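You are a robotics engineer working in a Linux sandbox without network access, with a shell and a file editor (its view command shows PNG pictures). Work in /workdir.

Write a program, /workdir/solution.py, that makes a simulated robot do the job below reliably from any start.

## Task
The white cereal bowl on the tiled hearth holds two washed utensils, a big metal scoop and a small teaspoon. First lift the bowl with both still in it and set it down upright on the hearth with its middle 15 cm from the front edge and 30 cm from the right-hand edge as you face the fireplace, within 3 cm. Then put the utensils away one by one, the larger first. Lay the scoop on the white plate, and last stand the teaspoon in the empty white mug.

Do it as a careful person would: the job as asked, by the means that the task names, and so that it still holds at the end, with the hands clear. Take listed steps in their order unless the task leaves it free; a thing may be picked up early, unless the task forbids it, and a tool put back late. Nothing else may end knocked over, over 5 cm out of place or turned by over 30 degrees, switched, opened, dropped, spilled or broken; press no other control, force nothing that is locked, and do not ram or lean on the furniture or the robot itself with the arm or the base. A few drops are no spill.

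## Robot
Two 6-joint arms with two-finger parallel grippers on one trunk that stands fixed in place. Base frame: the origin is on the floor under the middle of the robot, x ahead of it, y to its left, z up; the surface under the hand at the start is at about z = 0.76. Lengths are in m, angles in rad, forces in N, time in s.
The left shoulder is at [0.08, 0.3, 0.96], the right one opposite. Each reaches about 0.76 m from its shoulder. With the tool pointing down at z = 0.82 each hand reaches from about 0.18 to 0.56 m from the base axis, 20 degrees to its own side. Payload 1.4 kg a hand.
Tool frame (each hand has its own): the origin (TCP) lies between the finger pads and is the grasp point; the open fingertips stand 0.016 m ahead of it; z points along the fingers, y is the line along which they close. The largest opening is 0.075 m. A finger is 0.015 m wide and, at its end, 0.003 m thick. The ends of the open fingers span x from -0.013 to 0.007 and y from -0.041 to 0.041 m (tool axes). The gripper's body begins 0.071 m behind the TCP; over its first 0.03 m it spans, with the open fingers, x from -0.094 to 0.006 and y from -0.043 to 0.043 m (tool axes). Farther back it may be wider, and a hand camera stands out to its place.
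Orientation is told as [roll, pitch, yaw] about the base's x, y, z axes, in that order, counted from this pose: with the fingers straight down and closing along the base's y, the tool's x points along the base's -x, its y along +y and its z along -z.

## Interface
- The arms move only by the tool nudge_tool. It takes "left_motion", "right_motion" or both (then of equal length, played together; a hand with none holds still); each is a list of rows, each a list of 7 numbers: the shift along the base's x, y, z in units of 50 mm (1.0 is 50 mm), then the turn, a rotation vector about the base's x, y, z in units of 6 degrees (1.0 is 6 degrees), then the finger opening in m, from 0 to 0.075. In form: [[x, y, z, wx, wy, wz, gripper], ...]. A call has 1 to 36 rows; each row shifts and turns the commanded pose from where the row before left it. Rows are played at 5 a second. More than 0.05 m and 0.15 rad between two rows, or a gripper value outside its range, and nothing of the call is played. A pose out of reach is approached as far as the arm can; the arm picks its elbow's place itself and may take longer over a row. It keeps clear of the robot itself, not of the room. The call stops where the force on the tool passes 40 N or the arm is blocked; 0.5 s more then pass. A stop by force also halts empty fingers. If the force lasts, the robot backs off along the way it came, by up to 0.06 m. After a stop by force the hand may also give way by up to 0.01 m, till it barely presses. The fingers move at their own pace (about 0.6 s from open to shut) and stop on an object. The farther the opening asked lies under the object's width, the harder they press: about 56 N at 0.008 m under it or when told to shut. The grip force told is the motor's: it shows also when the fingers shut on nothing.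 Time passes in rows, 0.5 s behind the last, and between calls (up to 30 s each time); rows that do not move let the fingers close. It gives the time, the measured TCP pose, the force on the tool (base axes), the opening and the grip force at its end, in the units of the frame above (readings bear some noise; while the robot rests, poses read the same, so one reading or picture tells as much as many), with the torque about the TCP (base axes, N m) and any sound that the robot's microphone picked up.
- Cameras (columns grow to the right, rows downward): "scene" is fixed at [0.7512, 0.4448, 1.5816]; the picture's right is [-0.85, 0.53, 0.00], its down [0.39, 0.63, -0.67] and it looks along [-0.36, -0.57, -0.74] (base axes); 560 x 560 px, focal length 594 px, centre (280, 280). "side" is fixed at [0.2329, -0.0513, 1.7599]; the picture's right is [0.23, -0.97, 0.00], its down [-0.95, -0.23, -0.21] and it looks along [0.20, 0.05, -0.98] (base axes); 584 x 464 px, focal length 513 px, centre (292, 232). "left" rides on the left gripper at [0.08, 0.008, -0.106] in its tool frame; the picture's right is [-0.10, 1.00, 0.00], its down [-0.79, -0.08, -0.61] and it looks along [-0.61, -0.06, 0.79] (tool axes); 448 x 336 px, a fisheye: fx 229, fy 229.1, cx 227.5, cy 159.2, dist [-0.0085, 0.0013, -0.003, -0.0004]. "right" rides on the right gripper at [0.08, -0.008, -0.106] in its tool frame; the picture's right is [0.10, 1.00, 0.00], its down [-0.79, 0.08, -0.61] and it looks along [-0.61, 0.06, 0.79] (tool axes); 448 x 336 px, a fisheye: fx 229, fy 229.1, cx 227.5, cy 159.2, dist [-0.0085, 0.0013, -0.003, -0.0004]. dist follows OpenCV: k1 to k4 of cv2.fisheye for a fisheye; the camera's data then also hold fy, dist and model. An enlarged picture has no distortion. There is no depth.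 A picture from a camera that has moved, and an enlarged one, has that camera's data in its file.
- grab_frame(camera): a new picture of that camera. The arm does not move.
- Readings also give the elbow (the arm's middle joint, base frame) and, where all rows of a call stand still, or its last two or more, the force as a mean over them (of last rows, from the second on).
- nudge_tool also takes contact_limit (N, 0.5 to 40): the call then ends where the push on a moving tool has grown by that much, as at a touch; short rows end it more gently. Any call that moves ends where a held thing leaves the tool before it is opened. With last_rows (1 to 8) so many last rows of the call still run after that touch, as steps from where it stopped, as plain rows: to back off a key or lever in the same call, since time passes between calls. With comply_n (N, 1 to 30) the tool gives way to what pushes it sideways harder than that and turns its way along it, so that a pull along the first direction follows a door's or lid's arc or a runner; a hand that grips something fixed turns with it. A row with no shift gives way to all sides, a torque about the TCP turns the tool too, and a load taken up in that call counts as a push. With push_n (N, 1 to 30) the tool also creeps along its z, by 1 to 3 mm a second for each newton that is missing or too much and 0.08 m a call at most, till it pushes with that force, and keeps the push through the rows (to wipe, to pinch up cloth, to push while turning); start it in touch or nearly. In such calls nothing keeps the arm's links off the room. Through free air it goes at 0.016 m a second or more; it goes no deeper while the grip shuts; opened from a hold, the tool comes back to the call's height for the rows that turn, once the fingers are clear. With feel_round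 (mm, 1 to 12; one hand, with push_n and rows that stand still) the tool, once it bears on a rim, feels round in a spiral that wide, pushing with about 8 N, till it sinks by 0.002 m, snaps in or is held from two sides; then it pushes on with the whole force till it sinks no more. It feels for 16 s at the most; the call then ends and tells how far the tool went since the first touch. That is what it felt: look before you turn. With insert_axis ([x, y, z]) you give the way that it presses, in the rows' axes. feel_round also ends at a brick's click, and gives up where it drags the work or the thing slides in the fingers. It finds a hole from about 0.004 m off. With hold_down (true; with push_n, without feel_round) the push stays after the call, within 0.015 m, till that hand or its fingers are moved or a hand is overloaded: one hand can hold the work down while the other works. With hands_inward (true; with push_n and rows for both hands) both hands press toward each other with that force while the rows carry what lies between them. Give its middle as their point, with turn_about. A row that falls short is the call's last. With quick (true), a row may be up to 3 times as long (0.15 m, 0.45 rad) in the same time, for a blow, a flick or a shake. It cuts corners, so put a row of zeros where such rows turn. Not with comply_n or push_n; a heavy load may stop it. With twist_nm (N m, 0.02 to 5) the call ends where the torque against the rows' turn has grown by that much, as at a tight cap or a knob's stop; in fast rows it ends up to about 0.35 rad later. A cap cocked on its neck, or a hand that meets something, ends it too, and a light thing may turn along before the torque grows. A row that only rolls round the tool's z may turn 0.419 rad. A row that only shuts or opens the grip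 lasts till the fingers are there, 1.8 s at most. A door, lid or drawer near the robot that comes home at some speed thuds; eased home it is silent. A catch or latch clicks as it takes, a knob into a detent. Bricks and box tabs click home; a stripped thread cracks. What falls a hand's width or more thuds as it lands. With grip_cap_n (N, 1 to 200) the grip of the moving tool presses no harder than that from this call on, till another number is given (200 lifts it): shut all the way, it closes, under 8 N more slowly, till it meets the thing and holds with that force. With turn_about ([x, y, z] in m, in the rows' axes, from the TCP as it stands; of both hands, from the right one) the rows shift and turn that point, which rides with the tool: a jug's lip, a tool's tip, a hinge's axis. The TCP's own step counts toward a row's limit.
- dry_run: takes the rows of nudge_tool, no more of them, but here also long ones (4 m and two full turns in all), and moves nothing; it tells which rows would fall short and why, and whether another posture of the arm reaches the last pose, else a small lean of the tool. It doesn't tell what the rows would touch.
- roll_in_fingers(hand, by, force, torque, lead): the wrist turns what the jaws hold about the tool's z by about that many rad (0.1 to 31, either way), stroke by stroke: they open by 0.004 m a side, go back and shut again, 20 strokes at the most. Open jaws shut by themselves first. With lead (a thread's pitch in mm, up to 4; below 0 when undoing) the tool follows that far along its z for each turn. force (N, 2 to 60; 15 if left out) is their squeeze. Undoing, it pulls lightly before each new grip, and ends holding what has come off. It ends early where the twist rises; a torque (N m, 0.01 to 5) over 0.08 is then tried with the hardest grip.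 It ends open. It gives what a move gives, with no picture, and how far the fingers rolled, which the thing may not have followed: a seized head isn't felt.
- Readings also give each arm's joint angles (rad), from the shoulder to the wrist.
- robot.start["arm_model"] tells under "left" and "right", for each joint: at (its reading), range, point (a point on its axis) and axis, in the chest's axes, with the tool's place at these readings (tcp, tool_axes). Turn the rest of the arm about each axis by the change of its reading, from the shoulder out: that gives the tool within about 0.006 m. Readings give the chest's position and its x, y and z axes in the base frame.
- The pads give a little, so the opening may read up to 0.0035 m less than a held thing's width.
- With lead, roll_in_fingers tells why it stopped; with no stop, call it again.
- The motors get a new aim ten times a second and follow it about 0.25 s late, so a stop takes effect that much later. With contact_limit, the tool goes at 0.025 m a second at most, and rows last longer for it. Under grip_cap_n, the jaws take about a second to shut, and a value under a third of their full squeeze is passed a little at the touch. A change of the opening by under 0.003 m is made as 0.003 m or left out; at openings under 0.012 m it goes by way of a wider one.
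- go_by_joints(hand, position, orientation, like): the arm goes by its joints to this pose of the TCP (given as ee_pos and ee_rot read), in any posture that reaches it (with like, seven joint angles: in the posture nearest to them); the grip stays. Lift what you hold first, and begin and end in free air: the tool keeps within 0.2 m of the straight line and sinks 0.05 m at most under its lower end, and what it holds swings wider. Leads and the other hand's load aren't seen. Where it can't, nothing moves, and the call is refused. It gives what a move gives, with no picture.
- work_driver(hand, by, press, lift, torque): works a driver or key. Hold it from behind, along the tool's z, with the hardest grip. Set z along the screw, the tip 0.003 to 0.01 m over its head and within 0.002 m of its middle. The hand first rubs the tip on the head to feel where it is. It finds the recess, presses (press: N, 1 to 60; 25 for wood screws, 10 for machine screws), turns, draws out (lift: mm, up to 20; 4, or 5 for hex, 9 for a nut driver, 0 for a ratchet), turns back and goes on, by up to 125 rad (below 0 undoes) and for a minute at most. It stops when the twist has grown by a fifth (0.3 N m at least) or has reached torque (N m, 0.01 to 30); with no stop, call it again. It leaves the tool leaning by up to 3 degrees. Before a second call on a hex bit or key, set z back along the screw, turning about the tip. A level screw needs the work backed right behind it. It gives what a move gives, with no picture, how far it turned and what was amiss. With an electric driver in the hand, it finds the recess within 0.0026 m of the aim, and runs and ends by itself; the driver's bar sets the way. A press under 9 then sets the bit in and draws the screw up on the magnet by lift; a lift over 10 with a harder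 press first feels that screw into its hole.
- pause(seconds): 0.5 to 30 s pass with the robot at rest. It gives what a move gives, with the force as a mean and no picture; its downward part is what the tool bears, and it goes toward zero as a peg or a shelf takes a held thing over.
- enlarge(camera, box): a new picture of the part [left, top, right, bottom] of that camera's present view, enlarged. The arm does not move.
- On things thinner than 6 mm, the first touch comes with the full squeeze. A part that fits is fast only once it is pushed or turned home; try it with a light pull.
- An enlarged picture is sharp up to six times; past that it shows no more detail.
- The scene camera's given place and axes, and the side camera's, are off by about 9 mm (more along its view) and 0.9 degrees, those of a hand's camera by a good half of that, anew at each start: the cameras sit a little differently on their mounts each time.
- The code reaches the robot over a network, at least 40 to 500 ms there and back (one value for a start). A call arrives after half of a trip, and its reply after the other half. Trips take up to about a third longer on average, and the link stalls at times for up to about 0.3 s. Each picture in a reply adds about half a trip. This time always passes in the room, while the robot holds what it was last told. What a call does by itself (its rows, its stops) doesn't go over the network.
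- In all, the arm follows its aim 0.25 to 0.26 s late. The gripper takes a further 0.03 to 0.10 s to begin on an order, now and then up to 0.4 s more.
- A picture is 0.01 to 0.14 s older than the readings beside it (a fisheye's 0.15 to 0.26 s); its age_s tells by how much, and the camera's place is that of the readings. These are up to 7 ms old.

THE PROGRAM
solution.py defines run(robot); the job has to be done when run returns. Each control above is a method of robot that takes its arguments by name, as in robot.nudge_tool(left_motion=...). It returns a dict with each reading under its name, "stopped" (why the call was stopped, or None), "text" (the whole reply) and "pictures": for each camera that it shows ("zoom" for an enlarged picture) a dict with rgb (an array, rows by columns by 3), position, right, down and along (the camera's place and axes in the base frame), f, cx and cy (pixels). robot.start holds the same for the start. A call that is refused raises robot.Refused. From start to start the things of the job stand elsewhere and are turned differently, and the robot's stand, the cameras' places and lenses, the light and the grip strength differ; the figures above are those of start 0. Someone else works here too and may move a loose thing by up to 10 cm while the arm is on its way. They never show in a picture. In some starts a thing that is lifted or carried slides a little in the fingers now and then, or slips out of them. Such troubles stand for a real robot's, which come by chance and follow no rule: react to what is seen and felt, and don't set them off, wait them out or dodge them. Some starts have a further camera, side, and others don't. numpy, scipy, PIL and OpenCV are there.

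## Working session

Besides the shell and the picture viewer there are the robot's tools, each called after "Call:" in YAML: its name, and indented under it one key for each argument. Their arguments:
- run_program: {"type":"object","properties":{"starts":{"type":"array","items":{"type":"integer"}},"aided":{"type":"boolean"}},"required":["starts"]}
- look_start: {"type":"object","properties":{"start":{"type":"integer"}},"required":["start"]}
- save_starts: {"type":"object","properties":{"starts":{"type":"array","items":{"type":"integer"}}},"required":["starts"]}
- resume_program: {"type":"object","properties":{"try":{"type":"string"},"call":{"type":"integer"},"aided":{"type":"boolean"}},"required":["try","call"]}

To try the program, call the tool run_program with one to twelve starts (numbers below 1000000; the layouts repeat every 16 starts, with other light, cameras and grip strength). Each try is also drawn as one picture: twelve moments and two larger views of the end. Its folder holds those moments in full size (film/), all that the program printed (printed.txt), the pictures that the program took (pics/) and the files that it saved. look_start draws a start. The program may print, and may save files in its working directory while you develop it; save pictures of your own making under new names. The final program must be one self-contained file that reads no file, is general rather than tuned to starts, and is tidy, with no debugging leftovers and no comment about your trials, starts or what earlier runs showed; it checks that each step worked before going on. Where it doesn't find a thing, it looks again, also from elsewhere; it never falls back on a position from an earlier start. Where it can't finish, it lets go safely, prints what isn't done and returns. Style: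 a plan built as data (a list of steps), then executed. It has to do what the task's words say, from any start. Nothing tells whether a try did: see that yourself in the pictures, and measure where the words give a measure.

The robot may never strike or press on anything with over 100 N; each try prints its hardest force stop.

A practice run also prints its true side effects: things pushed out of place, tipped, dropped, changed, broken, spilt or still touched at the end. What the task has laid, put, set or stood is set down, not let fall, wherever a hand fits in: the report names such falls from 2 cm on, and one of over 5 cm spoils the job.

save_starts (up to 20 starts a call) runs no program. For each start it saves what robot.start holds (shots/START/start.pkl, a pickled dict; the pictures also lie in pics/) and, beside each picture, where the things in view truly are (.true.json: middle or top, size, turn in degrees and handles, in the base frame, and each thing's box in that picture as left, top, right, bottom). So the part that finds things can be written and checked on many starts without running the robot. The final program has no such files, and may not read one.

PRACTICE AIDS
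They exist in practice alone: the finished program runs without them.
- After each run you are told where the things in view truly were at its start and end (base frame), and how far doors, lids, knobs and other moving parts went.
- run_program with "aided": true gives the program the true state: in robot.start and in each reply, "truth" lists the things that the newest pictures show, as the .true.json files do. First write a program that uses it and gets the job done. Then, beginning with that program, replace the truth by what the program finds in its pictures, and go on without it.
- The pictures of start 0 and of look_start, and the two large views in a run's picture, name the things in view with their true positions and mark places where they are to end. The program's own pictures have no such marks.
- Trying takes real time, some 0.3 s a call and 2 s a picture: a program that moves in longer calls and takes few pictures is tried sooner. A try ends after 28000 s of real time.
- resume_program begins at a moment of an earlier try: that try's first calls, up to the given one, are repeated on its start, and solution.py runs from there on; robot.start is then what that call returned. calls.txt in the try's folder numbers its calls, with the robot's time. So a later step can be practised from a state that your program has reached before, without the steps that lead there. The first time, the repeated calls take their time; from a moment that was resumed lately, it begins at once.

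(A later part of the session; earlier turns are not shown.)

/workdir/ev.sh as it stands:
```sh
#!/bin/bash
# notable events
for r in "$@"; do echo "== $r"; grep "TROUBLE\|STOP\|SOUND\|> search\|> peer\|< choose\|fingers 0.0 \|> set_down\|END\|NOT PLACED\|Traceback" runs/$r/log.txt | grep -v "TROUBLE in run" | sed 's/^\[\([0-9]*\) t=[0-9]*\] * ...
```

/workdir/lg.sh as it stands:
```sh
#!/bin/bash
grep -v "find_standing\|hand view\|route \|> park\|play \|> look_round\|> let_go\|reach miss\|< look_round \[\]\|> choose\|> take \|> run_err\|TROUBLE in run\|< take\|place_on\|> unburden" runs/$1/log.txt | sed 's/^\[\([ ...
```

```bash
cd /workdir; ls runs | tail -12; ./ev.sh 040_start131 | cut -c1-220 | head -120
```

```text
039_start108
039_start115
040_start104
040_start106
040_start109
040_start110
040_start111
040_start112
040_start113
040_start114
040_start122
040_start131
== 040_start131
20 peer  0;23 Way(left cost7.89  hd-90;33 w0.0127;42 set_down bowl left ;53 peer  0;56 Way(right cost4.41  hd-120;64 w0.0099;72 set_down bowl right ;82 peer  0;85 Way(right cost4.03  hd-120;93 w0.0099;97 set_down bowl ri
```

```bash
cd /workdir; wc -l src/*.py; cat src/m_job.py
```

```text
   227 src/a_geom.py
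   120 src/b_tiles.py
   166 src/c_shapes.py
    84 src/d_kin.py
    57 src/e_body.py
   220 src/f_arm.py
   144 src/g_room.py
   266 src/h_grasps.py
    99 src/i_sight.py
   312 src/j_find.py
    62 src/k_hearth.py
   217 src/l_watch.py
   301 src/m_job.py
  2275 total

# -------------------------------------------------------------------------------------------- handling

UNFELT = 0.004  # fingers that shut farther than this don't tell whether they hold something


class Worker(Watcher):
    """Runs errands: takes a thing, carries it and sets it down, looking before and after each move."""

    def __init__(self, robot):
        super().__init__(robot)
        self.bowl_set_down = self.bowl_carried = False
        self.bowl_turns = 0

    def choose(self, errand):
        """The best way to run an errand, or None. The bowl is turned so that its utensils can be reached later."""
        arms = self.arms.values()
        if errand is not BOWL:
            return min(all_ways(arms, self.room, errand), key=lambda way: way.cost, default=None)
        best = None
        later = outlook(arms, self.room)
        places = bowl_at_goal(self.room)[0], np.minimum(later - later.min(), MAKESHIFT - 1)
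        for way in all_ways(arms, self.room, BOWL, places, each=True)[:10]:
            if best and way.cost + 0.2 > best.cost:
                break
            start = self.room.things["bowl"] @ way.grasp
            ends = shifted(np.array([start, way.place @ way.grasp]), BOWL.rise * UP)
            way.cost += self.route(way.arm, *ends, self.load_of(BOWL, start))[1]
            best = min(best or way, way, key=lambda way: way.cost)
        return best

    def load_of(self, errand, tool):
        riders = [name for name in errand.riders if self.room.within(name, errand.thing)]
        return {name: inverse(tool) @ self.room.things[name] for name in [errand.thing] + riders}

    def note_load(self, arm):
        self.room = self.room.having(**{name: arm.tool @ held for name, held in arm.load.items()})

    def look_close(self, arm, middle):
        """Pictures of a place from the fixed cameras and from the hand, which is set right by them."""
        hand = self.sight.view(arm.side)
        if not hand.placed:
            camera = place_on_things(hand, self.room.having(**dict.fromkeys(arm.load)).things)
            if camera is not None:
                hand.pose = camera
                arm.correct(camera)
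        return self.sight.close_ups(middle, 0.15) + [hand]

    def take(self, errand, way):
        """Go to the thing, see that it is still there, close the fingers on it and lift it."""
        arm, name = way.arm, errand.thing
        planned = self.room.things[name] @ way.grasp
        arm.opening = errand.opening
        self.travel(arm, backed_off(planned, STANDOFF))
        views, bowl = self.look_close(arm, self.room.middle(name)), self.room.middle("bowl")
        if name == "bowl" or self.room.within(name, "bowl"):
            if self.locate_crockery("bowl", views) is False or np.linalg.norm(self.room.middle("bowl") - bowl) > 0.012:
                raise Trouble("the bowl is no longer where it was")
        if name in UTENSILS:
            sighting = self.sight_utensil(name, views, self.room.middle(name), 0.03)
            if sighting.second < SECOND_VIEW:
                sighting = self.sight_utensil(name, views + self.witnesses[name], self.room.middle(name), 0.03)
            if not self.believe(name, sighting) and sighting.seen > 0.4:
                raise Trouble(f"the {LABELS[name]} is no longer where it was")
            way = next(iter(all_ways([arm], self.room, errand, near=planned)), None)
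        if way is None or apart(planned, self.room.things[name] @ way.grasp) > 0.06:
            raise Trouble(f"the {LABELS[name]} lies otherwise than it seemed to")
        grasp = self.room.things[name] @ way.grasp
        grasp = shifted(grasp, -0.002 * UP * (grasp[2, 3] < LEVEL + 0.02))  # let the tips touch the tiles
        stop = arm.reach(backed_off(grasp, STANDOFF - 0.02), within=0.004) or arm.reach(grasp, within=0.002)
        if stop or arm.miss(grasp) > 0.012:
            raise Trouble(stop or f"the fingers don't get to the {LABELS[name]}")
        arm.set_fingers(*np.arange(0.028, -0.001, -0.004).clip(0))
        if arm.width < errand.thinnest:
            raise Trouble(f"the fingers missed the {LABELS[name]}")
        start = arm.tool
        arm.hold(self.load_of(errand, start))
        stop = arm.lift(errand.rise)
        self.check_grip(errand, arm)
        low = arm.tool[2, 3] < start[2, 3] + errand.rise / 2
        if low or arm.width < errand.thinnest or arm.width < UNFELT and self.is_left_behind(name, arm):
            arm.hold({})
            arm.follow(line(arm.tool, start), GENTLE)
            raise Trouble(stop or f"the {LABELS[name]} doesn't come up with the fingers")
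        return way

    def is_left_behind(self, name, arm):
        """Whether a utensil that should have come up with the fingers is seen to lie where it did."""
        middle = self.room.middle(name)
        views = self.look_close(arm, middle)
        lying = find_lying(name, views, self.room.things, middle, 0.03)
        held = find_held(name, views, self.room.things, arm.tool, arm.load[name])
        moved = np.linalg.norm(carry(lying.at, SHAPES[name].middle[None]) - middle)
        return lying.beats(*CONVINCING[name]) and lying.score > held.score + 0.05 and moved < 0.025

    def check_grip(self, errand, arm):
        if arm.dropped or arm.width < errand.thinnest / 3:
            self.drop_load(arm, errand.thing)
            self.bowl_fell |= errand.thing == "bowl"
            raise Trouble(f"the {LABELS[errand.thing]} is out of the fingers")

    def drop_load(self, arm, name):
        """The hand is empty: reckon that the thing lies under it, till it is seen again."""
        self.note_load(arm)
        at = self.room.things[name]
        at = pose(turn(np.arctan2(at[1, 0], at[0, 0]) * UP), at[:3, 3]) if name == "bowl" else at
        errand = replace(BOWL, thing=name, riders=tuple(arm.load))
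        self.room = after_errand(self.room, errand, rested(at, name, self.room.things))
        arm.hold({})

    def sight_load(self, errand, arm, views):
        """See how the thing sits in the fingers. Returns the sighting, if it can be believed."""
        name = errand.thing
        self.note_load(arm)
        sighting = find_held(name, views, self.room.things, arm.tool, arm.load[name])
        if not sighting.beats(*CONVINCING_HELD[name]) and min(sighting.score, sighting.second) < 0.13:
            return None
        self.room = after_errand(self.room, replace(errand, riders=tuple(arm.load)), sighting.at)
        arm.load = {name: inverse(arm.tool) @ self.room.things[name] for name in arm.load}
        return sighting

    def look_round(self, errand, arm, arrived):
        """See how the load is held and where the crockery stands; in doubt, the other hand looks too.

        Returns the crockery that isn't found. Once arrived, it takes more to be sure of the load and its place.
        """
        name = errand.thing
        self.check_grip(errand, arm)
        self.note_load(arm)
        views, overview = self.look_close(arm, self.room.middle(name)), self.sight.overview()
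        for turns in range(4):
            sighting = self.sight_load(errand, arm, views)
            found = {other: self.locate_crockery(other, views + overview)
                     for other in sorted(self.room.things.keys() - {name, *UTENSILS})}
            missed = [other for other in CROCKERY if found.get(other) is False]
            wanted = missed.copy()
            if arrived and not found.get(errand.onto, True):
                wanted.append(errand.onto)
            if arrived and (not sighting or name == "spoon" and sighting.second < SECOND_VIEW):
                wanted.append(name)
            if not wanted or turns == 3:
                return missed
            views += self.peer(self.room.middle(wanted[0]), turns)

    def bring(self, errand, arm, wished=None):
        """Carry what the hand holds to the errand's place, if may be with the tool as wished, and set it down."""
        name, taken = errand.thing, inverse(arm.load[errand.thing])
        for _ in range(5):
            arrived = wished is not None and arm.miss(shifted(wished, errand.descent * UP)) < 0.04
            missed = self.look_round(errand, arm, arrived)
            if missed and errand.onto:
                raise Trouble(f"the {LABELS[missed[0]]} is not to be seen")
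            # A bowl that has drooped in the fingers rights itself again as it is set down.
            grasps = line(inverse(arm.load[name]), taken, 3)[:3 if name == "bowl" else 1]
            places, costs = errand.places(self.room.having(**dict.fromkeys(arm.load)))
            if wished is not None:
                costs = costs + (60 if name == "bowl" else 25) * apart(wished, places @ grasps[0])
            held = replace(errand, riders=tuple(arm.load), roomy=0.0)
            ways = best_ways(arm, self.room, held, grasps, np.arange(len(grasps)), places, costs)
            if not ways:
                raise Trouble(f"the {LABELS[name]} can't be put down as it is held")
            wished = ways[0].place @ ways[0].grasp
            above = shifted(wished, errand.descent * UP)
            if arrived and arm.miss(above) < 0.03:
                return self.set_down(errand, arm, wished)
            self.travel(arm, above)
        raise Trouble(f"the {LABELS[name]} doesn't get to its place")

    def set_down(self, errand, arm, tool):
        """Lower the load till it rests, hand its weight over, let go and draw back."""
        stop = arm.reach(shifted(tool, 0.85 * errand.descent * UP), within=0.004)
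        stop = stop or arm.reach(shifted(tool, 0.002 * UP), within=0.003)
        self.check_grip(errand, arm)
        if arm.miss(tool) > 0.018:
            raise Trouble(stop or f"the {LABELS[errand.thing]} doesn't get down")
        arm.bearing = False
        arm.follow(line(arm.tool, tool), GENTLE)
        self.let_go(errand, arm)

    def let_go(self, errand, arm):
        self.note_load(arm)
        if "bowl" in arm.load:
            self.drop_load(arm, "bowl")
        arm.hold({})
        arm.set_fingers(*np.minimum(arm.width + np.array([0.004, 0.008, 1]), errand.opening))
        arm.follow(line(arm.tool, backed_off(arm.tool, STANDOFF)), STEADY)

    def unburden(self, errand, arm, grasp):
        """After trouble, put down whatever the hand still holds, at worst where it was taken, and draw back."""
        name = errand.thing
        with contextlib.suppress(*self.setbacks):
            if arm.load:
                if self.room.having(**dict.fromkeys(arm.load)).load_gaps(arm.tool, arm.load) < 0.015:
                    arm.reach(shifted(arm.tool, errand.descent * UP), within=0.01)
                return self.bring(errand.aside(), arm)
        if arm.load:
            with contextlib.suppress(*self.setbacks):
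                self.travel(arm, shifted(grasp, errand.rise * UP))
            arm.bearing = False
            down = rested(arm.tool @ arm.load[name], name, self.room.things) @ inverse(arm.load[name])
            arm.follow(line(arm.tool, down), GENTLE)
        self.let_go(errand, arm)

    def detours(self, errand):
        """What can be done first where no grasp suits both ends of an errand: the thing is laid down handier."""
        if errand is BOWL:
            return [BOWL.aside()]
        arms = self.arms.values()
        detours = [halfway(arms, errand.aside(), errand)]
        if errand.thing == "scoop":
            detours.append(replace(detours[0], grasps=wall_grasps(), opening=0.026, thinnest=-1))
        elif errand is SPOON:
            detours.insert(0, halfway(arms, SPOON_TO_BOWL, errand))
        return detours + ([BOWL] if self.room.within(errand.thing, "bowl") else [])

    def run_errand(self, wanted):
        for errand in [wanted] + self.detours(wanted):
            way = self.choose(errand)
            if way:
                break
        else:
            raise Trouble(f"neither hand can take the {LABELS[wanted.thing]}")
        grasp = self.room.things[errand.thing] @ way.grasp
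        self.bowl_turns += errand is BOWL and self.bowl_carried
        try:
            way = self.take(errand, way)
            self.bring(errand, way.arm, way.place @ way.grasp)
            self.bowl_set_down = errand is BOWL
            self.bowl_fell &= errand.thing != "bowl"
        except self.setbacks:
            self.room.failed_grasps.append(grasp)
            self.unburden(errand, way.arm, grasp)
            raise
        finally:
            if not way.arm.load:
                self.park(way.arm)

    def review(self):
        """See how things stand. The bowl counts as carried once it was set down with both utensils in it."""
        if self.room.hearth is None:
            self.survey()
        self.take_stock()
        self.bowl_carried |= self.bowl_set_down and all(self.holds(name, "bowl") for name in UTENSILS)
        self.bowl_set_down = False

    def holds(self, name, support):
        return self.room.within(name, support) if name in self.room.things else support == "bowl"

    def bowl_is_placed(self):
        off = carry(inverse(self.room.hearth), self.room.middle("bowl")[None])[0] - GOAL
        return self.bowl_carried and np.hypot(*off[:2]) < 0.02

    def bowl_is_handy(self):
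        """Whether there is no call to turn the bowl, once placed, before the first utensil is taken out."""
        if not self.bowl_is_placed() or self.bowl_turns >= 2 or not self.room.within("scoop", "bowl"):
            return True
        now = awkwardness(self.arms.values(), self.room)
        return now < ROUNDABOUT or now < outlook(self.arms.values(), self.room).min() + 3


# -------------------------------------------------------------------------------------------- the plan

@dataclass
class Step:
    words: str
    errand: Errand
    is_done: Callable
    asked: bool = False  # by the task; the other steps mend a mishap or ease what follows


PLAN = [
    Step("have the bowl upright", BOWL.aside(), lambda worker: worker.room.things["bowl"][2, 2] > 0.93),
    Step("have the teaspoon in the bowl", SPOON_TO_BOWL,
         lambda worker: worker.bowl_carried or worker.holds("spoon", "bowl")),
    Step("have the scoop in the bowl", SCOOP_TO_BOWL,
         lambda worker: worker.bowl_carried or worker.holds("scoop", "bowl")),
    Step("set the bowl down at its place", BOWL, Worker.bowl_is_placed, asked=True),
    Step("turn the bowl so that the hands get at the utensils", BOWL, Worker.bowl_is_handy),
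    Step("lay the scoop on the plate", SCOOP, lambda worker: worker.holds("scoop", "plate"), asked=True),
    Step("stand the teaspoon in the mug", SPOON, lambda worker: worker.holds("spoon", "mug"), asked=True),
]
MOST_ROUNDS, MOST_TROUBLES_IN_A_ROW = 14, 5


def run(robot):
    """Look, do the first step that isn't done, and so on till all are."""
    worker, left, troubles = Worker(robot), [step for step in PLAN if step.asked], 0
    for rounds in range(MOST_ROUNDS + 1):
        try:
            worker.review()
            left = [step for step in PLAN if not step.is_done(worker)]
            if not left or rounds == MOST_ROUNDS:
                break
            worker.run_errand(left[0].errand)
            troubles = 0
        except worker.setbacks as trouble:
            print(f"Trouble: {trouble}.")
            troubles += 1
            if troubles == MOST_TROUBLES_IN_A_ROW:
                break
    print("Not seen to be done: " + "; ".join(step.words for step in left) + "." if left else "All done.")
```

```bash
cd /workdir; ./ev.sh 040_start131 | tr ';' '\n' | cut -c1-200; cat src/h_grasps.py
```

```text
== 040_start131
20 peer  0
23 Way(left cost7.89  hd-90
33 w0.0127
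42 set_down bowl left 
53 peer  0
56 Way(right cost4.41  hd-120
64 w0.0099
72 set_down bowl right 
82 peer  0
85 Way(right cost4.03  hd-120
93 w0.0099
97 set_down bowl right 
106 peer  0
109 Way(left cost1.27  hd-30
111 hand view  left NOT PLACED 
117 w0.0200
120 hand view  left NOT PLACED 
126 peer  0
126 peer  1
126 peer  2
126 set_down scoop left 
136 peer  0
139 None 0s
139 None 1s
139 None 5s
139 Way(right cost4.17  hd-30
149 w0.0126
158 set_down bowl right 
169 peer  0
172 Way(left cost3.18  hd-105
180 w0.0076
182 STOP stopped in row 15 (left hand): the held thing left the tool
 the commanded pose is now the measured o
183 ! TROUBLE in take the teaspoon is out of the fingers
189 peer  0
192 None 0s
192 None 2s
192 None 5s
192 Way(right cost0.01  hd-45
200 w0.0120
204 set_down bowl right 
216 peer  0
219 None 0s
219 None 2s
219 None 5s
219 Way(right cost0.01  hd-45
226 w0.0125
230 set_down bowl right 
239 peer  0
242 None 0s
242 None 2s
242 None 5s
242 Way(right cost0.01  hd-45
252 w0.0115
256 set_down bowl right 
267 peer  0
270 None 0s
270 None 2s
270 None 5s
270 Way(right cost0.01  hd-45
278 w0.0120
282 set_down bowl right 
293 peer  0
296 None 0s
296 None 2s
296 None 5s
296 Way(right cost0.01  hd-45
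304 w0.0106
308 set_down bowl right 
320 peer  0
323 None 0s
323 None 2s
323 None 5s
323 Way(right cost0.01  hd-60
331 w0.0113
335 peer  0
338 set_down bowl right 
351 peer  0
354 None 0s
354 None 2s
354 None 5s
354 Way(right cost0.02  hd-60
362 w0.0116
366 set_down bowl right 
379 peer  0
382 None 0s
382 None 2s
382 None 5s
382 Way(right cost0.01  hd-60
390 w0.0115
394 set_down bowl right 
406 peer  0
409 END pics 144 cpu 347.983898627 MB 401


# --------------------------------------------------------------- ways to hold things and put them down

BOWL_RADIUS, BOWL_HEIGHT, WALL_SLOPE = 0.0735, 0.068, 21 * DEG
GOAL = np.array([0.15, 0.30, 0])  # from the front edge, from the right-hand edge
STANDOFF = 0.06
UPSIDE_DOWN = 5  # the cost of laying a utensil down on its hollow
ROUNDABOUT = 8  # the cost of a utensil that no hand can put away in one go
MAKESHIFT = 10  # the cost of a place that is kept back for a thing that has shifted in the fingers


def frames(y, z, place):
    return pose(np.stack([np.cross(y, z), y, z], -1), place)


def rim_grasps():
    """Pinches on the bowl's wall, all round the rim, more or less slanted along it; and their costs.

    Where the fingers' broad side dips onto the rim, the pads bear badly.
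    """
    around, slant, flip = combinations(np.arange(0, 360, 10) * DEG, np.arange(-80, 81, 10) * DEG, [1, -1]).T
    normal = heading(around) * np.cos(WALL_SLOPE) - UP * np.sin(WALL_SLOPE)
    down = -heading(around) * np.sin(WALL_SLOPE) - UP * np.cos(WALL_SLOPE)
    along = np.einsum("nij,nj->ni", turn(normal * slant[:, None]), down)
    place = heading(around) * BOWL_RADIUS + UP * BOWL_HEIGHT + 0.011 * down
    grasps = frames(normal * flip[:, None], along, place) @ pose(np.eye(3), (0.005, 0, 0))
    return grasps, slant ** 2 + 15 * np.maximum(grasps[:, 2, 0], 0)


def handle_grasps(stations, leans, rolls, shallow):
    """Pinches across a handle that runs along x, leaning along it and rolled round it; their costs and rolls.

    The shallow ones, with the very fingertips, are for a handle that lies close over something.
    """
    choices = combinations(stations, np.array(leans) * DEG, np.array(rolls) * DEG, [1, -1], [0, shallow])
    x, lean, roll, flip, back = choices[(choices[:, 4] == 0) | (np.abs(choices[:, 1]) < 45 * DEG)].T
    axes = turn(roll[:, None] * [1, 0, 0]) @ turn(lean[:, None] * [0, 1, 0])
    place = x[:, None] * [1, 0, 0] + back[:, None] * axes[:, :, 2]
    costs = 0.3 * lean ** 2 + 20 * np.abs(x - stations[0]) + 1.2 * (back > 0)
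    return frames(axes[:, :, 1] * flip[:, None], -axes[:, :, 2], place), costs, roll


def scoop_grasps():
    grasps, costs, roll = handle_grasps([0.045, 0.055, 0.065], range(-60, 71, 10), range(-180, 180, 15), 0.006)
    return grasps, costs + 0.2 * np.minimum(np.abs(roll), 1.5)


def wall_grasps():
    """Pinches on the scoop's side walls, for when its handle is out of reach."""
    grasps, costs, roll = handle_grasps([-0.04, -0.07, -0.1], range(-70, 71, 10), [-45, -30, -15, 15, 30, 45], 0.004)
    return shifted(grasps, 0.012 * UP - np.outer(np.sign(roll), [0, 0.036, 0])), costs + roll ** 2


def spoon_grasps():
    rolls = [r + side for side in (0, 180) for r in range(-45, 46, 15)]
    grasps, costs, roll = handle_grasps([-0.045, -0.035, -0.053], range(-70, 71, 10), rolls, 0.0125)
    return shifted(grasps, 0.003 * UP), costs + 2 * np.sin(roll) ** 2


SPINS = np.arange(-180, 180, 15) * DEG


def rested(poses, name, things):
    """The poses moved up or down till the thing just touches what is under it."""
    surface = SHAPES[name].surface
    points = carry(poses, surface[::len(surface) // 400 + 1])
    others = {other: at for other, at in things.items() if other != name}
    return shifted(poses, (ground(points, others, 0.003) - points[..., 2]).max(-1)[..., None] * UP)


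def any_side_up(name, things, poses, costs):
    """These places at rest on what is under them; for a utensil also rolled over, or a little short of rest."""
    rolls = {"scoop": [0, 15, -15, 30, -30, 150, -150, 180], "spoon": range(-135, 181, 45)}.get(name, [0])
    roll, short = combinations(rolls, [0, 0.011] if name in UTENSILS else [0]).T[..., None]
    poses = rested(poses @ pose(turn(roll * [DEG, 0, 0]), np.zeros(3))[:, None], name, things)
    costs = costs + UPSIDE_DOWN * np.abs(roll) / 180 + MAKESHIFT * ((roll % 180 > 0) | (short > 0)) + 300 * short
    return shifted(poses, short[..., None] * UP).reshape(-1, 4, 4), costs.ravel()


def laid(name, room, support, dips, offsets):
    """A utensil on a piece of crockery: with any heading, dipping and set off along its x."""
    spin, dip, offset = combinations(SPINS, np.array(dips) * DEG, offsets).T
    poses = pose(turn(spin[:, None] * UP) @ turn(dip[:, None] * [0, 1, 0]),
                 room.things[support][:3, 3] + heading(spin) * offset[:, None])
    return any_side_up(name, room.things, poses, 8 * (dip - dip[0]) ** 2 + 10 * np.abs(offset - offset[0]))


def bowl_at_goal(room):
    return room.hearth @ pose(turn(SPINS[:, None] * UP), GOAL), np.zeros(len(SPINS))


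def scoop_on_plate(room):
    return laid("scoop", room, "plate", [0, -6, -14], [0.035, 0.045, 0.025])


def scoop_in_bowl(room):
    return laid("scoop", room, "bowl", [0, -6], [0.045])


def spoon_in_bowl(room):
    return laid("spoon", room, "bowl", [27], [-0.022])


def spoon_in_mug(room):
    """The teaspoon on its tip, upright or leaning toward the rim; if the hand needs room, just off the bottom."""
    choices = combinations(SPINS, np.array([0, 14, 23, 31]) * DEG, SPINS[::3], [0, 0.006, 0.012])
    spin, lean, toward, short = choices[(choices[:, 1] > 0) | (choices[:, 2] == SPINS[0])].T
    axes = turn(heading(toward) * lean[:, None]) @ turn(spin[:, None] * UP) @ turn(np.array([0, np.pi / 2, 0]))
    tips = room.things["mug"][:3, 3] + axes[:, :, 0] * [0.043, 0.043, 0] + (0.009 + short[:, None]) * UP
    costs = 2 * lean + 200 * short + MAKESHIFT * ((lean > 15 * DEG) | (short > 0)) + 20 * np.maximum(lean - 0.3, 0)
    return pose(axes, tips - 0.07 * axes[:, :, 0]), costs


def free_places(room, name):
    """Clear places on the hearth, the best of them where both arms get at them."""
    x, y, spin = combinations(np.arange(0.35, 0.8, 0.05), np.arange(-0.4, 0.41, 0.05), SPINS[::2]).T
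    poses = rested(pose(turn(spin[:, None] * UP), np.c_[x, y, 0 * x]), name, {})
    inside = carry(inverse(room.hearth) @ poses, SHAPES[name].balls[:, :3])[..., :2].min((1, 2)) > 0.02
    gaps = room.having(**{name: None}).load_gaps(poses, {name: np.eye(4)}, floor=False)
    costs = 3 * np.hypot(x - 0.5, y) + 30 * np.maximum(0.05 - gaps, 0) + BARRED * (~inside | (gaps < 0.012))
    best = np.argsort(costs)[:min(200, np.sum(costs < BARRED))]
    return any_side_up(name, {}, poses[best], costs[best])


@dataclass
class Errand:
    """How one thing is taken and where it goes."""
    thing: str
    grasps: tuple  # poses of the tool in the thing's frame, and their costs
    places: Callable  # gives poses for the thing in a room, and their costs
    opening: float  # of the fingers, coming and going
    thinnest: float  # fingers that shut farther than this have no good hold
    rise: float  # straight up after the grasp
    descent: float  # straight down at the place
    onto: str = None  # the crockery that takes it
    riders: tuple = ()
    roomy: float = 0.08  # least distance of a joint from its limit

    def aside(self):
        """The same thing, put down wherever there is room."""
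        return replace(self, places=lambda room: free_places(room, self.thing), descent=0.03, onto=None)


BOWL = Errand("bowl", rim_grasps(), bowl_at_goal, 0.04, 0.0065, 0.03, 0.03, riders=("scoop", "spoon"))
SCOOP = Errand("scoop", scoop_grasps(), scoop_on_plate, 0.045, 0.008, 0.045, 0.04, onto="plate")
SPOON = Errand("spoon", spoon_grasps(), spoon_in_mug, 0.03, -1, 0.045, 0.105, onto="mug")
SCOOP_TO_BOWL = replace(SCOOP, places=scoop_in_bowl, onto="bowl")
SPOON_TO_BOWL = replace(SPOON, places=spoon_in_bowl, descent=0.05, onto="bowl")


def backed_off(tools, distance):
    """The poses drawn back along the fingers and upward, in the plane between the pads."""
    upward = UP - tools[..., 2:3, 1] * tools[..., :3, 1]
    return shifted(tools, unit(upward - tools[..., :3, 2]) * distance)


def handling_costs(arm, room, errand, tools, lift):
    """How awkward it is to have the hand at these poses, to draw it back and to lift it; inf where it can't be."""
    flat = tools.reshape(-1, 4, 4)
    costs = np.full(len(flat), np.inf)
    margins = arm.link.joints(flat)[1]
    left = np.flatnonzero((margins > -0.8) & (flat[:, 2, 2] < 0.35))
    margins, gaps = np.ones(len(flat)), np.ones(len(flat))
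    checks = [(0, 0), (0, lift), (STANDOFF, 0), (0.015, 0), (0.035, 0), (0, lift / 2)]
    for back, up in checks[:3]:
        margins[left] = np.minimum(margins[left], arm.margin(shifted(backed_off(flat[left], back), up * UP)))
        left = left[margins[left] > errand.roomy]
    for back, up in checks:
        if len(left):
            way = shifted(backed_off(flat[left], back), up * UP)
            around = room.having(**dict.fromkeys((errand.thing,) + errand.riders)) if up else room
            gaps[left] = np.minimum(gaps[left], around.arm_gaps(arm, way, errand.opening))
            left = left[gaps[left] > 0.004]
    costs[left] = 3 * np.maximum(0.35 - margins[left], 0) + 80 * np.maximum(0.014 - gaps[left], 0)
    return costs.reshape(tools.shape[:-2])


@dataclass
class Way:
    """One way to run an errand."""
    cost: float
    arm: Arm
    grasp: np.ndarray
    place: np.ndarray


def best_ways(arm, room, errand, grasps, grasp_costs, places, place_costs, each=False):
    """The cheapest pairs of a grasp and a place, cheapest first; with each, the cheapest pair for each place."""
    without = room.having(**dict.fromkeys((errand.thing,) + errand.riders))
    before, _ = arm.link.joints(room.things[errand.thing] @ grasps)
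    tools = places[:, None] @ grasps
    after, margins = arm.link.joints(tools)
    bounds = grasp_costs + place_costs[:, None] + 0.06 * np.abs(after - before).sum(-1)
    bounds[margins < -0.8] = np.inf
    costs = np.full(bounds.shape, np.inf)
    while True:
        bounds[bounds >= (costs.min(1, keepdims=True) if each else costs.min() + 0.15)] = np.inf
        batch = np.argsort(bounds, axis=None)[:min(600, np.isfinite(bounds).sum())]
        if not len(batch):
            break
        batch = np.unravel_index(batch, bounds.shape)
        costs[batch] = bounds[batch] + handling_costs(arm, without, errand, tools[batch], errand.descent)
        bounds[batch] = np.inf
    pairs = zip(range(len(costs)), costs.argmin(1)) if each else \
        zip(*np.unravel_index(np.argsort(costs, axis=None)[:12], costs.shape))
    return [Way(costs[p, g], arm, grasps[g], places[p]) for p, g in pairs if np.isfinite(costs[p, g])]


def apart(a, b):
    """How far poses lie apart; a turn counts by what it moves 0.1 m away."""
    return sizes(step_between(a, b)) @ [1, 0.1]


def all_ways(arms, room, errand, places=None, each=False, near=None):
    """Ways to take a thing from where it is to one of the places, cheapest first; near is a wished-for grasp."""
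    grasps, grasp_costs = errand.grasps
    tools, ways = room.things[errand.thing] @ grasps, []
    places, place_costs = places or errand.places(room)
    places = places[place_costs < MAKESHIFT], place_costs[place_costs < MAKESHIFT]
    grasp_costs = grasp_costs + 1.5 * (1 + tools[:, 2, 2]) ** 2 + (0 if near is None else 25 * apart(near, tools))
    grasp_costs += sum(0.7 * (apart(failed, tools) < 0.035) for failed in room.failed_grasps)
    for arm in arms:
        costs = grasp_costs + handling_costs(arm, room, errand, tools, errand.rise)
        if errand.thing == "bowl":
            costs += 12 * np.maximum(sizes(arm.sag(tools, {"bowl": inverse(grasps)}))[:, 1] - 0.11, 0)
        ok = np.flatnonzero(np.isfinite(costs))
        if len(ok) and len(places[0]):
            ways += best_ways(arm, room, errand, grasps[ok], costs[ok], *places, each=each)
    return sorted(ways, key=lambda way: way.cost)


def after_errand(room, errand, place):
    """The room once the thing is at place, and what rides in it too."""
    move = place @ inverse(room.things[errand.thing])
    return room.having(**{name: move @ room.things[name] for name in (errand.thing,) + errand.riders
                          if name in room.things})


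def halfway(arms, first, errand):
    """The errand first, with its best places, either side up, rated by how well errand can be run from them."""
    def places(room):
        poses, costs = first.places(room)
        later, order = np.full(len(costs), MAKESHIFT, float), np.argsort(costs)
        for k in {*order[:36], *order[costs[order] >= UPSIDE_DOWN][:24]}:
            ways = all_ways(arms, room.having(**{errand.thing: poses[k]}), errand)
            later[k] = min(ways[0].cost, 3) if ways else MAKESHIFT
        return poses, costs + later
    return replace(first, places=places)


def awkwardness(arms, room):
    """How awkward it is to put away the utensils that lie in the bowl."""
    cost = 0
    for errand in (SCOOP, SPOON):
        if room.within(errand.thing, "bowl"):
            ways = all_ways(arms, room, errand)
            cost += min(ways[0].cost, ROUNDABOUT - 2) if ways else ROUNDABOUT
            room = room.having(**{errand.thing: None})
    return cost


def outlook(arms, room):
    """For each heading of the bowl at its goal, how awkward the rest is then, if need be with a further turn."""
    costs = [awkwardness(arms, after_errand(room, BOWL, place)) for place in bowl_at_goal(room)[0]]
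    costs = (costs + np.maximum(np.roll(costs, 1), np.roll(costs, -1))) / 2  # the utensils may shift on the way
    return np.min(costs + 3 * (SPINS != SPINS[:, None]) + np.abs(wrapped(SPINS - SPINS[:, None])), 1)
```

```bash
cd /workdir; ./lg.sh 040_start131 170 | awk '$1>=100 && $1<=240' | grep -v "follow\|nudge" | head -120; ls runs/040_start131; cat t_choose.py; cat t_aw.py
```

```text
102 fingers 0.04 w0.0399
104 > take_stock
106 #148 lying scoop v[39] sc0.37 seen0.74 ag0.81 2nd0.00 (0.621 -0.132 0.840 hd-141 dip4 up0.99) ERR(1 -6 1) yaw0 
106 > peer [ 0.639 -0.117  0.841] 0
109 #151 lying scoop v[39, 40] sc0.66 seen1.48 ag0.69 2nd0.42 (0.622 -0.129 0.837 hd-140 dip2 up0.99) ERR(1 -3 -3) yaw1 
109 #152 lying spoon v[39] sc0.09 seen0.19 ag0.79 2nd0.00 (0.639 -0.086 0.815 hd-164 dip-2 up0.83) ERR(-2 -8 -9) yaw-6 3s
109 < choose Way(left cost1.27 grasp[0.045 0.    0.   ] place(0.550 0.389 0.816 hd-30 dip-14 up0.97)) 0s
112 #157 lying scoop v[42, 41] sc0.46 seen1.20 ag0.65 2nd0.19 (0.621 -0.128 0.836 hd-141 dip2 up0.99) ERR(1 -2 -4) yaw0 5s
117 fingers 0.0 w0.0200
119 > bring scoop left [0.575 0.351 0.827]
122 #165 held scoop v[44, 43] sc0.45 seen1.00 ag0.72 2nd0.16 (0.622 -0.128 0.882 hd-142 dip3 up0.98) ERR(2 -2 -4) yaw1 
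126 #173 held scoop v[47, 46] sc0.08 seen0.34 ag0.47 2nd0.00 (0.551 0.377 0.847 hd-46 dip-17 up0.95) ERR(3 -2 -6) yaw-0 
126 > peer [0.533 0.395 0.843] 0
126 #181 held scoop v[47, 46] sc0.08 seen0.34 ag0.47 2nd0.00 (0.551 0.377 0.847 hd-46 dip-17 up0.95) ERR(3 -2 -6) yaw0 
126 > peer [0.533 0.395 0.843] 1
126 #189 held scoop v[47, 46] sc0.08 seen0.34 ag0.47 2nd0.00 (0.551 0.377 0.847 hd-46 dip-17 up0.95) ERR(3 -2 -6) yaw0 
126 > peer [0.533 0.395 0.843] 2
126 #197 held scoop v[47, 46] sc0.08 seen0.34 ag0.45 2nd0.00 (0.549 0.376 0.847 hd-46 dip-15 up0.96) ERR(1 -3 -5) yaw0 
126 > set_down scoop left [0.577 0.352 0.827]
131 fingers 0.045 w0.0449
133 > take_stock
135 #218 lying scoop v[50] sc0.24 seen0.71 ag0.66 2nd0.00 (0.567 0.381 0.795 hd-37 dip-1 up0.99) ERR(-1 -8 4) yaw0 3s
136 #219 lying spoon v[51] sc0.39 seen0.70 ag0.86 2nd0.00 (0.639 -0.075 0.813 hd-166 dip9 up0.97) ERR(-2 3 -12) yaw-8 
136 > peer [ 0.639 -0.075  0.813] 0
139 #222 lying spoon v[51, 52] sc0.82 seen1.46 ag0.84 2nd0.52 (0.640 -0.081 0.822 hd-157 dip-5 up0.99) ERR(-1 -3 -3) yaw1 
139 < choose None 0s
139 < choose None 1s
139 < choose None 5s
139 < choose Way(right cost4.17 grasp[-0.041 -0.054  0.054] place(0.638 -0.083 0.760 hd-30 dip-0 up1.00)) 2s
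149 fingers 0.0 w0.0126
150 > bring bowl right [ 0.575 -0.109  0.814]
153 #238 held bowl v[56, 55] sc0.27 seen0.68 ag0.74 2nd0.12 (0.642 -0.085 0.792 hd-121 dip1 up1.00) ERR(1 -5 3) 
158 #248 held bowl v[59, 58] sc0.28 seen0.51 ag0.88 2nd0.15 (0.635 -0.078 0.797 hd-30 dip-1 up1.00) ERR(-1 -4 2) 
158 > set_down bowl right [ 0.57  -0.087  0.808]
164 fingers 0.04 w0.0403
166 > take_stock
168 #268 lying scoop v[62] sc0.24 seen0.71 ag0.65 2nd0.00 (0.567 0.382 0.795 hd-37 dip-1 up0.99) ERR(-0 -7 4) yaw0 4s
169 #269 lying spoon v[63] sc0.32 seen0.64 ag0.88 2nd0.00 (0.637 -0.083 0.818 hd-85 dip-2 up1.00) ERR(-1 0 -6) yaw1 
169 > peer [ 0.637 -0.083  0.818] 0
172 #272 lying spoon v[63, 64] sc0.67 seen1.29 ag0.83 2nd0.42 (0.637 -0.085 0.824 hd-85 dip-4 up0.99) ERR(-2 -2 0) yaw1 
172 < choose Way(left cost3.18 grasp[-0.053 -0.005  0.011] place(0.511 0.126 0.839 hd-105 dip90 up0.00)) 0s
175 #277 lying spoon v[66, 65] sc0.47 seen1.01 ag0.76 2nd0.20 (0.637 -0.086 0.824 hd-85 dip-5 up0.98) ERR(-2 -2 -0) yaw1 
180 fingers 0.0 w0.0076
182 STOP stopped in row 15 (left hand): the held thing left the tool; the commanded pose is now the measured one
183 ! TROUBLE in take the teaspoon is out of the fingers
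184 fingers 0.03 w0.0300
186 > take_stock
188 #292 lying scoop v[68] sc0.23 seen0.71 ag0.64 2nd0.00 (0.567 0.383 0.794 hd-37 dip-1 up0.99) ERR(-1 -6 3) yaw0 4s
189 #293 lying spoon v[69] sc0.22 seen0.55 ag0.79 2nd0.00 (0.627 -0.098 0.811 hd-105 dip-19 up-0.94) ERR(-0 -1 3) yaw1 3s
189 > peer [ 0.627 -0.098  0.811] 0
192 #296 lying spoon v[69, 70] sc0.56 seen1.28 ag0.72 2nd0.30 (0.627 -0.097 0.810 hd-106 dip-18 up-0.95) ERR(-1 -1 2) yaw-0 6s
192 < choose None 0s
192 < choose None 2s
192 < choose None 5s
192 < choose Way(right cost0.01 grasp[-0.039 -0.058  0.058] place(0.638 -0.083 0.760 hd-45 dip-0 up1.00)) 1s
200 fingers 0.0 w0.0120
201 > bring bowl right [ 0.569 -0.096  0.818]
204 #310 held bowl v[74, 73] sc0.35 seen0.69 ag0.83 2nd0.22 (0.646 -0.082 0.790 hd-47 dip-2 up1.00) ERR(-0 -2 0) 
204 > set_down bowl right [ 0.566 -0.097  0.819]
211 fingers 0.04 w0.0405
213 > take_stock
215 #331 lying scoop v[77] sc0.21 seen0.71 ag0.61 2nd0.00 (0.565 0.391 0.786 hd-36 dip-1 up0.98) ERR(-3 2 -5) yaw1 4s
216 #332 lying spoon v[78] sc0.23 seen0.54 ag0.79 2nd0.00 (0.627 -0.097 0.804 hd-109 dip-21 up-0.93) ERR(-2 1 -3) yaw0 3s
216 > peer [ 0.627 -0.097  0.804] 0
219 #335 lying spoon v[78, 79] sc0.46 seen1.11 ag0.69 2nd0.31 (0.627 -0.100 0.809 hd-109 dip-21 up-0.93) ERR(-1 -2 2) yaw0 
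219 < choose None 0s
219 < choose None 2s
219 < choose None 5s
219 < choose Way(right cost0.01 grasp[-0.039 -0.058  0.058] place(0.638 -0.083 0.760 hd-45 dip-0 up1.00)) 1s
226 fingers 0.0 w0.0125
227 > bring bowl right [ 0.569 -0.096  0.818]
230 #348 held bowl v[83, 82] sc0.36 seen0.69 ag0.84 2nd0.23 (0.642 -0.082 0.790 hd-45 dip-2 up1.00) ERR(-1 -3 2) 
230 > set_down bowl right [ 0.566 -0.094  0.816]
234 fingers 0.04 w0.0400
236 > take_stock
238 #366 lying scoop v[86] sc0.25 seen0.71 ag0.68 2nd0.00 (0.567 0.381 0.795 hd-36 dip-2 up0.99) ERR(-0 -8 3) yaw1 4s
239 #367 lying spoon v[87] sc0.22 seen0.53 ag0.77 2nd0.00 (0.628 -0.099 0.804 hd-107 dip-22 up-0.93) ERR(-1 1 -2) yaw-0 3s
239 > peer [ 0.628 -0.099  0.804] 0
calls.txt
film
film.png
log.pkl
log.txt
pics
printed.txt
solution.py
"""t_choose.py RUN [nth]: redo a logged choice of a way for the bowl"""
from dev import *; from core import *; import sys,time
np.set_printoptions(precision=3,suppress=True,linewidth=200)
def worker(L,e,run):
    class R: start=shot(int(run.split('start')[1])%16); Refused=KeyError
    w=Worker(R); w.room.things=dict(e['things']); w.room.hearth=e['hearth']; w.room.clutter=np.float32(e['clutter'])
    for s,a in w.arms.items(): vars(a).update(e['arms'][s])
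    return w
if __name__=='__main__':
  for run in sys.argv[1:]:
    L=Log(run); e=next(e for e in L.log if e['tag']=='choose'); w=worker(L,e,run)
    if 'shaker' not in w.room.things:
        W=next(x['W'] for x in L.log if x.get('W') is not None); c=carry(W,np.array([e['truth']['salt shaker']['centre']]))[0]; w.room.things['shaker']=pose(np.eye(3),np.r_[c[:2],0.76])
    t=time.time(); arms=w.arms.values(); ol=outlook(arms,w.room); print(run,'outlook',ol.round(1))
    for way in all_ways(arms,w.room,BOWL,(bowl_at_goal(w.room)[0],ol),each=True)[:6]:
        start=w.room.things['bowl']@way.grasp; ends=shifted(np.array([start,way.place@way.grasp]),BOWL.rise*UP); load=w.load_of(BOWL,start)
        p,c=w.route(way.arm,*ends,load); k=np.argmin(np.abs(bowl_at_goal(w.room)[0]-way.place).sum((1,2)))
        print(' ',way.arm.side,f'cost{way.cost:.1f} (outlook {ol[k]:.1f}) route{c:.1f} top{p[:,2,3].max()-start[2,3]:.3f} spin{SPINS[k]/DEG:.0f} sag',sizes(way.arm.sag(start,load)),sizes(way.arm.sag(ends[1],load)),'margins',way.arm.margin(ends),'z',start[:3,2],way.grasp[:3,3])
from t_choose import *
run=sys.argv[1]; L=Log(run)
print('spin ',' '.join('%4.0f'%(np.arctan2(p[1,0],p[0,0])/DEG) for p in bowl_at_goal(worker(L,next(e for e in L.log if e['tag']=='choose'),run).room)[0]))
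for k,e in list((k,e) for k,e in enumerate(L.log) if e['tag']=='choose')[:int(sys.argv[2])]:
    w=worker(L,e,run); r=w.room; arms=w.arms.values()
    print(k,'bowl hd %.0f'%(np.arctan2(*r.things['bowl'][1::-1,0])/DEG),'scoop hd %.0f'%(np.arctan2(*r.things['scoop'][1::-1,0])/DEG),r.things['scoop'][:3,3],'now',awkwardness(arms,r))
    for nm,er in (('scoop',SCOOP),('spoon',SPOON)):
        out=[]
        for p in bowl_at_goal(r)[0]:
            l=after_errand(r,BOWL,p)
            if nm=='spoon': l=l.having(scoop=None)
            ws=all_ways(arms,l,er); out.append('%s%3.1f'%(ws[0].arm.side[0],ws[0].cost) if ws else '  - ')
        print(nm,' '.join(out))
```

```bash
cd /workdir; ls runs/040_start131/film; ls runs/*.png runs/040* -d | head -30; cat runs/040_start131/printed.txt | head
```

```text
00_0s.png
01_59s.png
02_128s.png
03_236s.png
04_340s.png
05_489s.png
06_646s.png
07_734s.png
08_857s.png
09_967s.png
10_1111s.png
11_1237s.png
runs/040_start104
runs/040_start106
runs/040_start109
runs/040_start110
runs/040_start111
runs/040_start112
runs/040_start113
runs/040_start114
runs/040_start122
runs/040_start131
(no side)
Trouble: the teaspoon is out of the fingers.
Not seen to be done: stand the teaspoon in the mug.ls: cannot access 'runs/*.png': No such file or directory
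```

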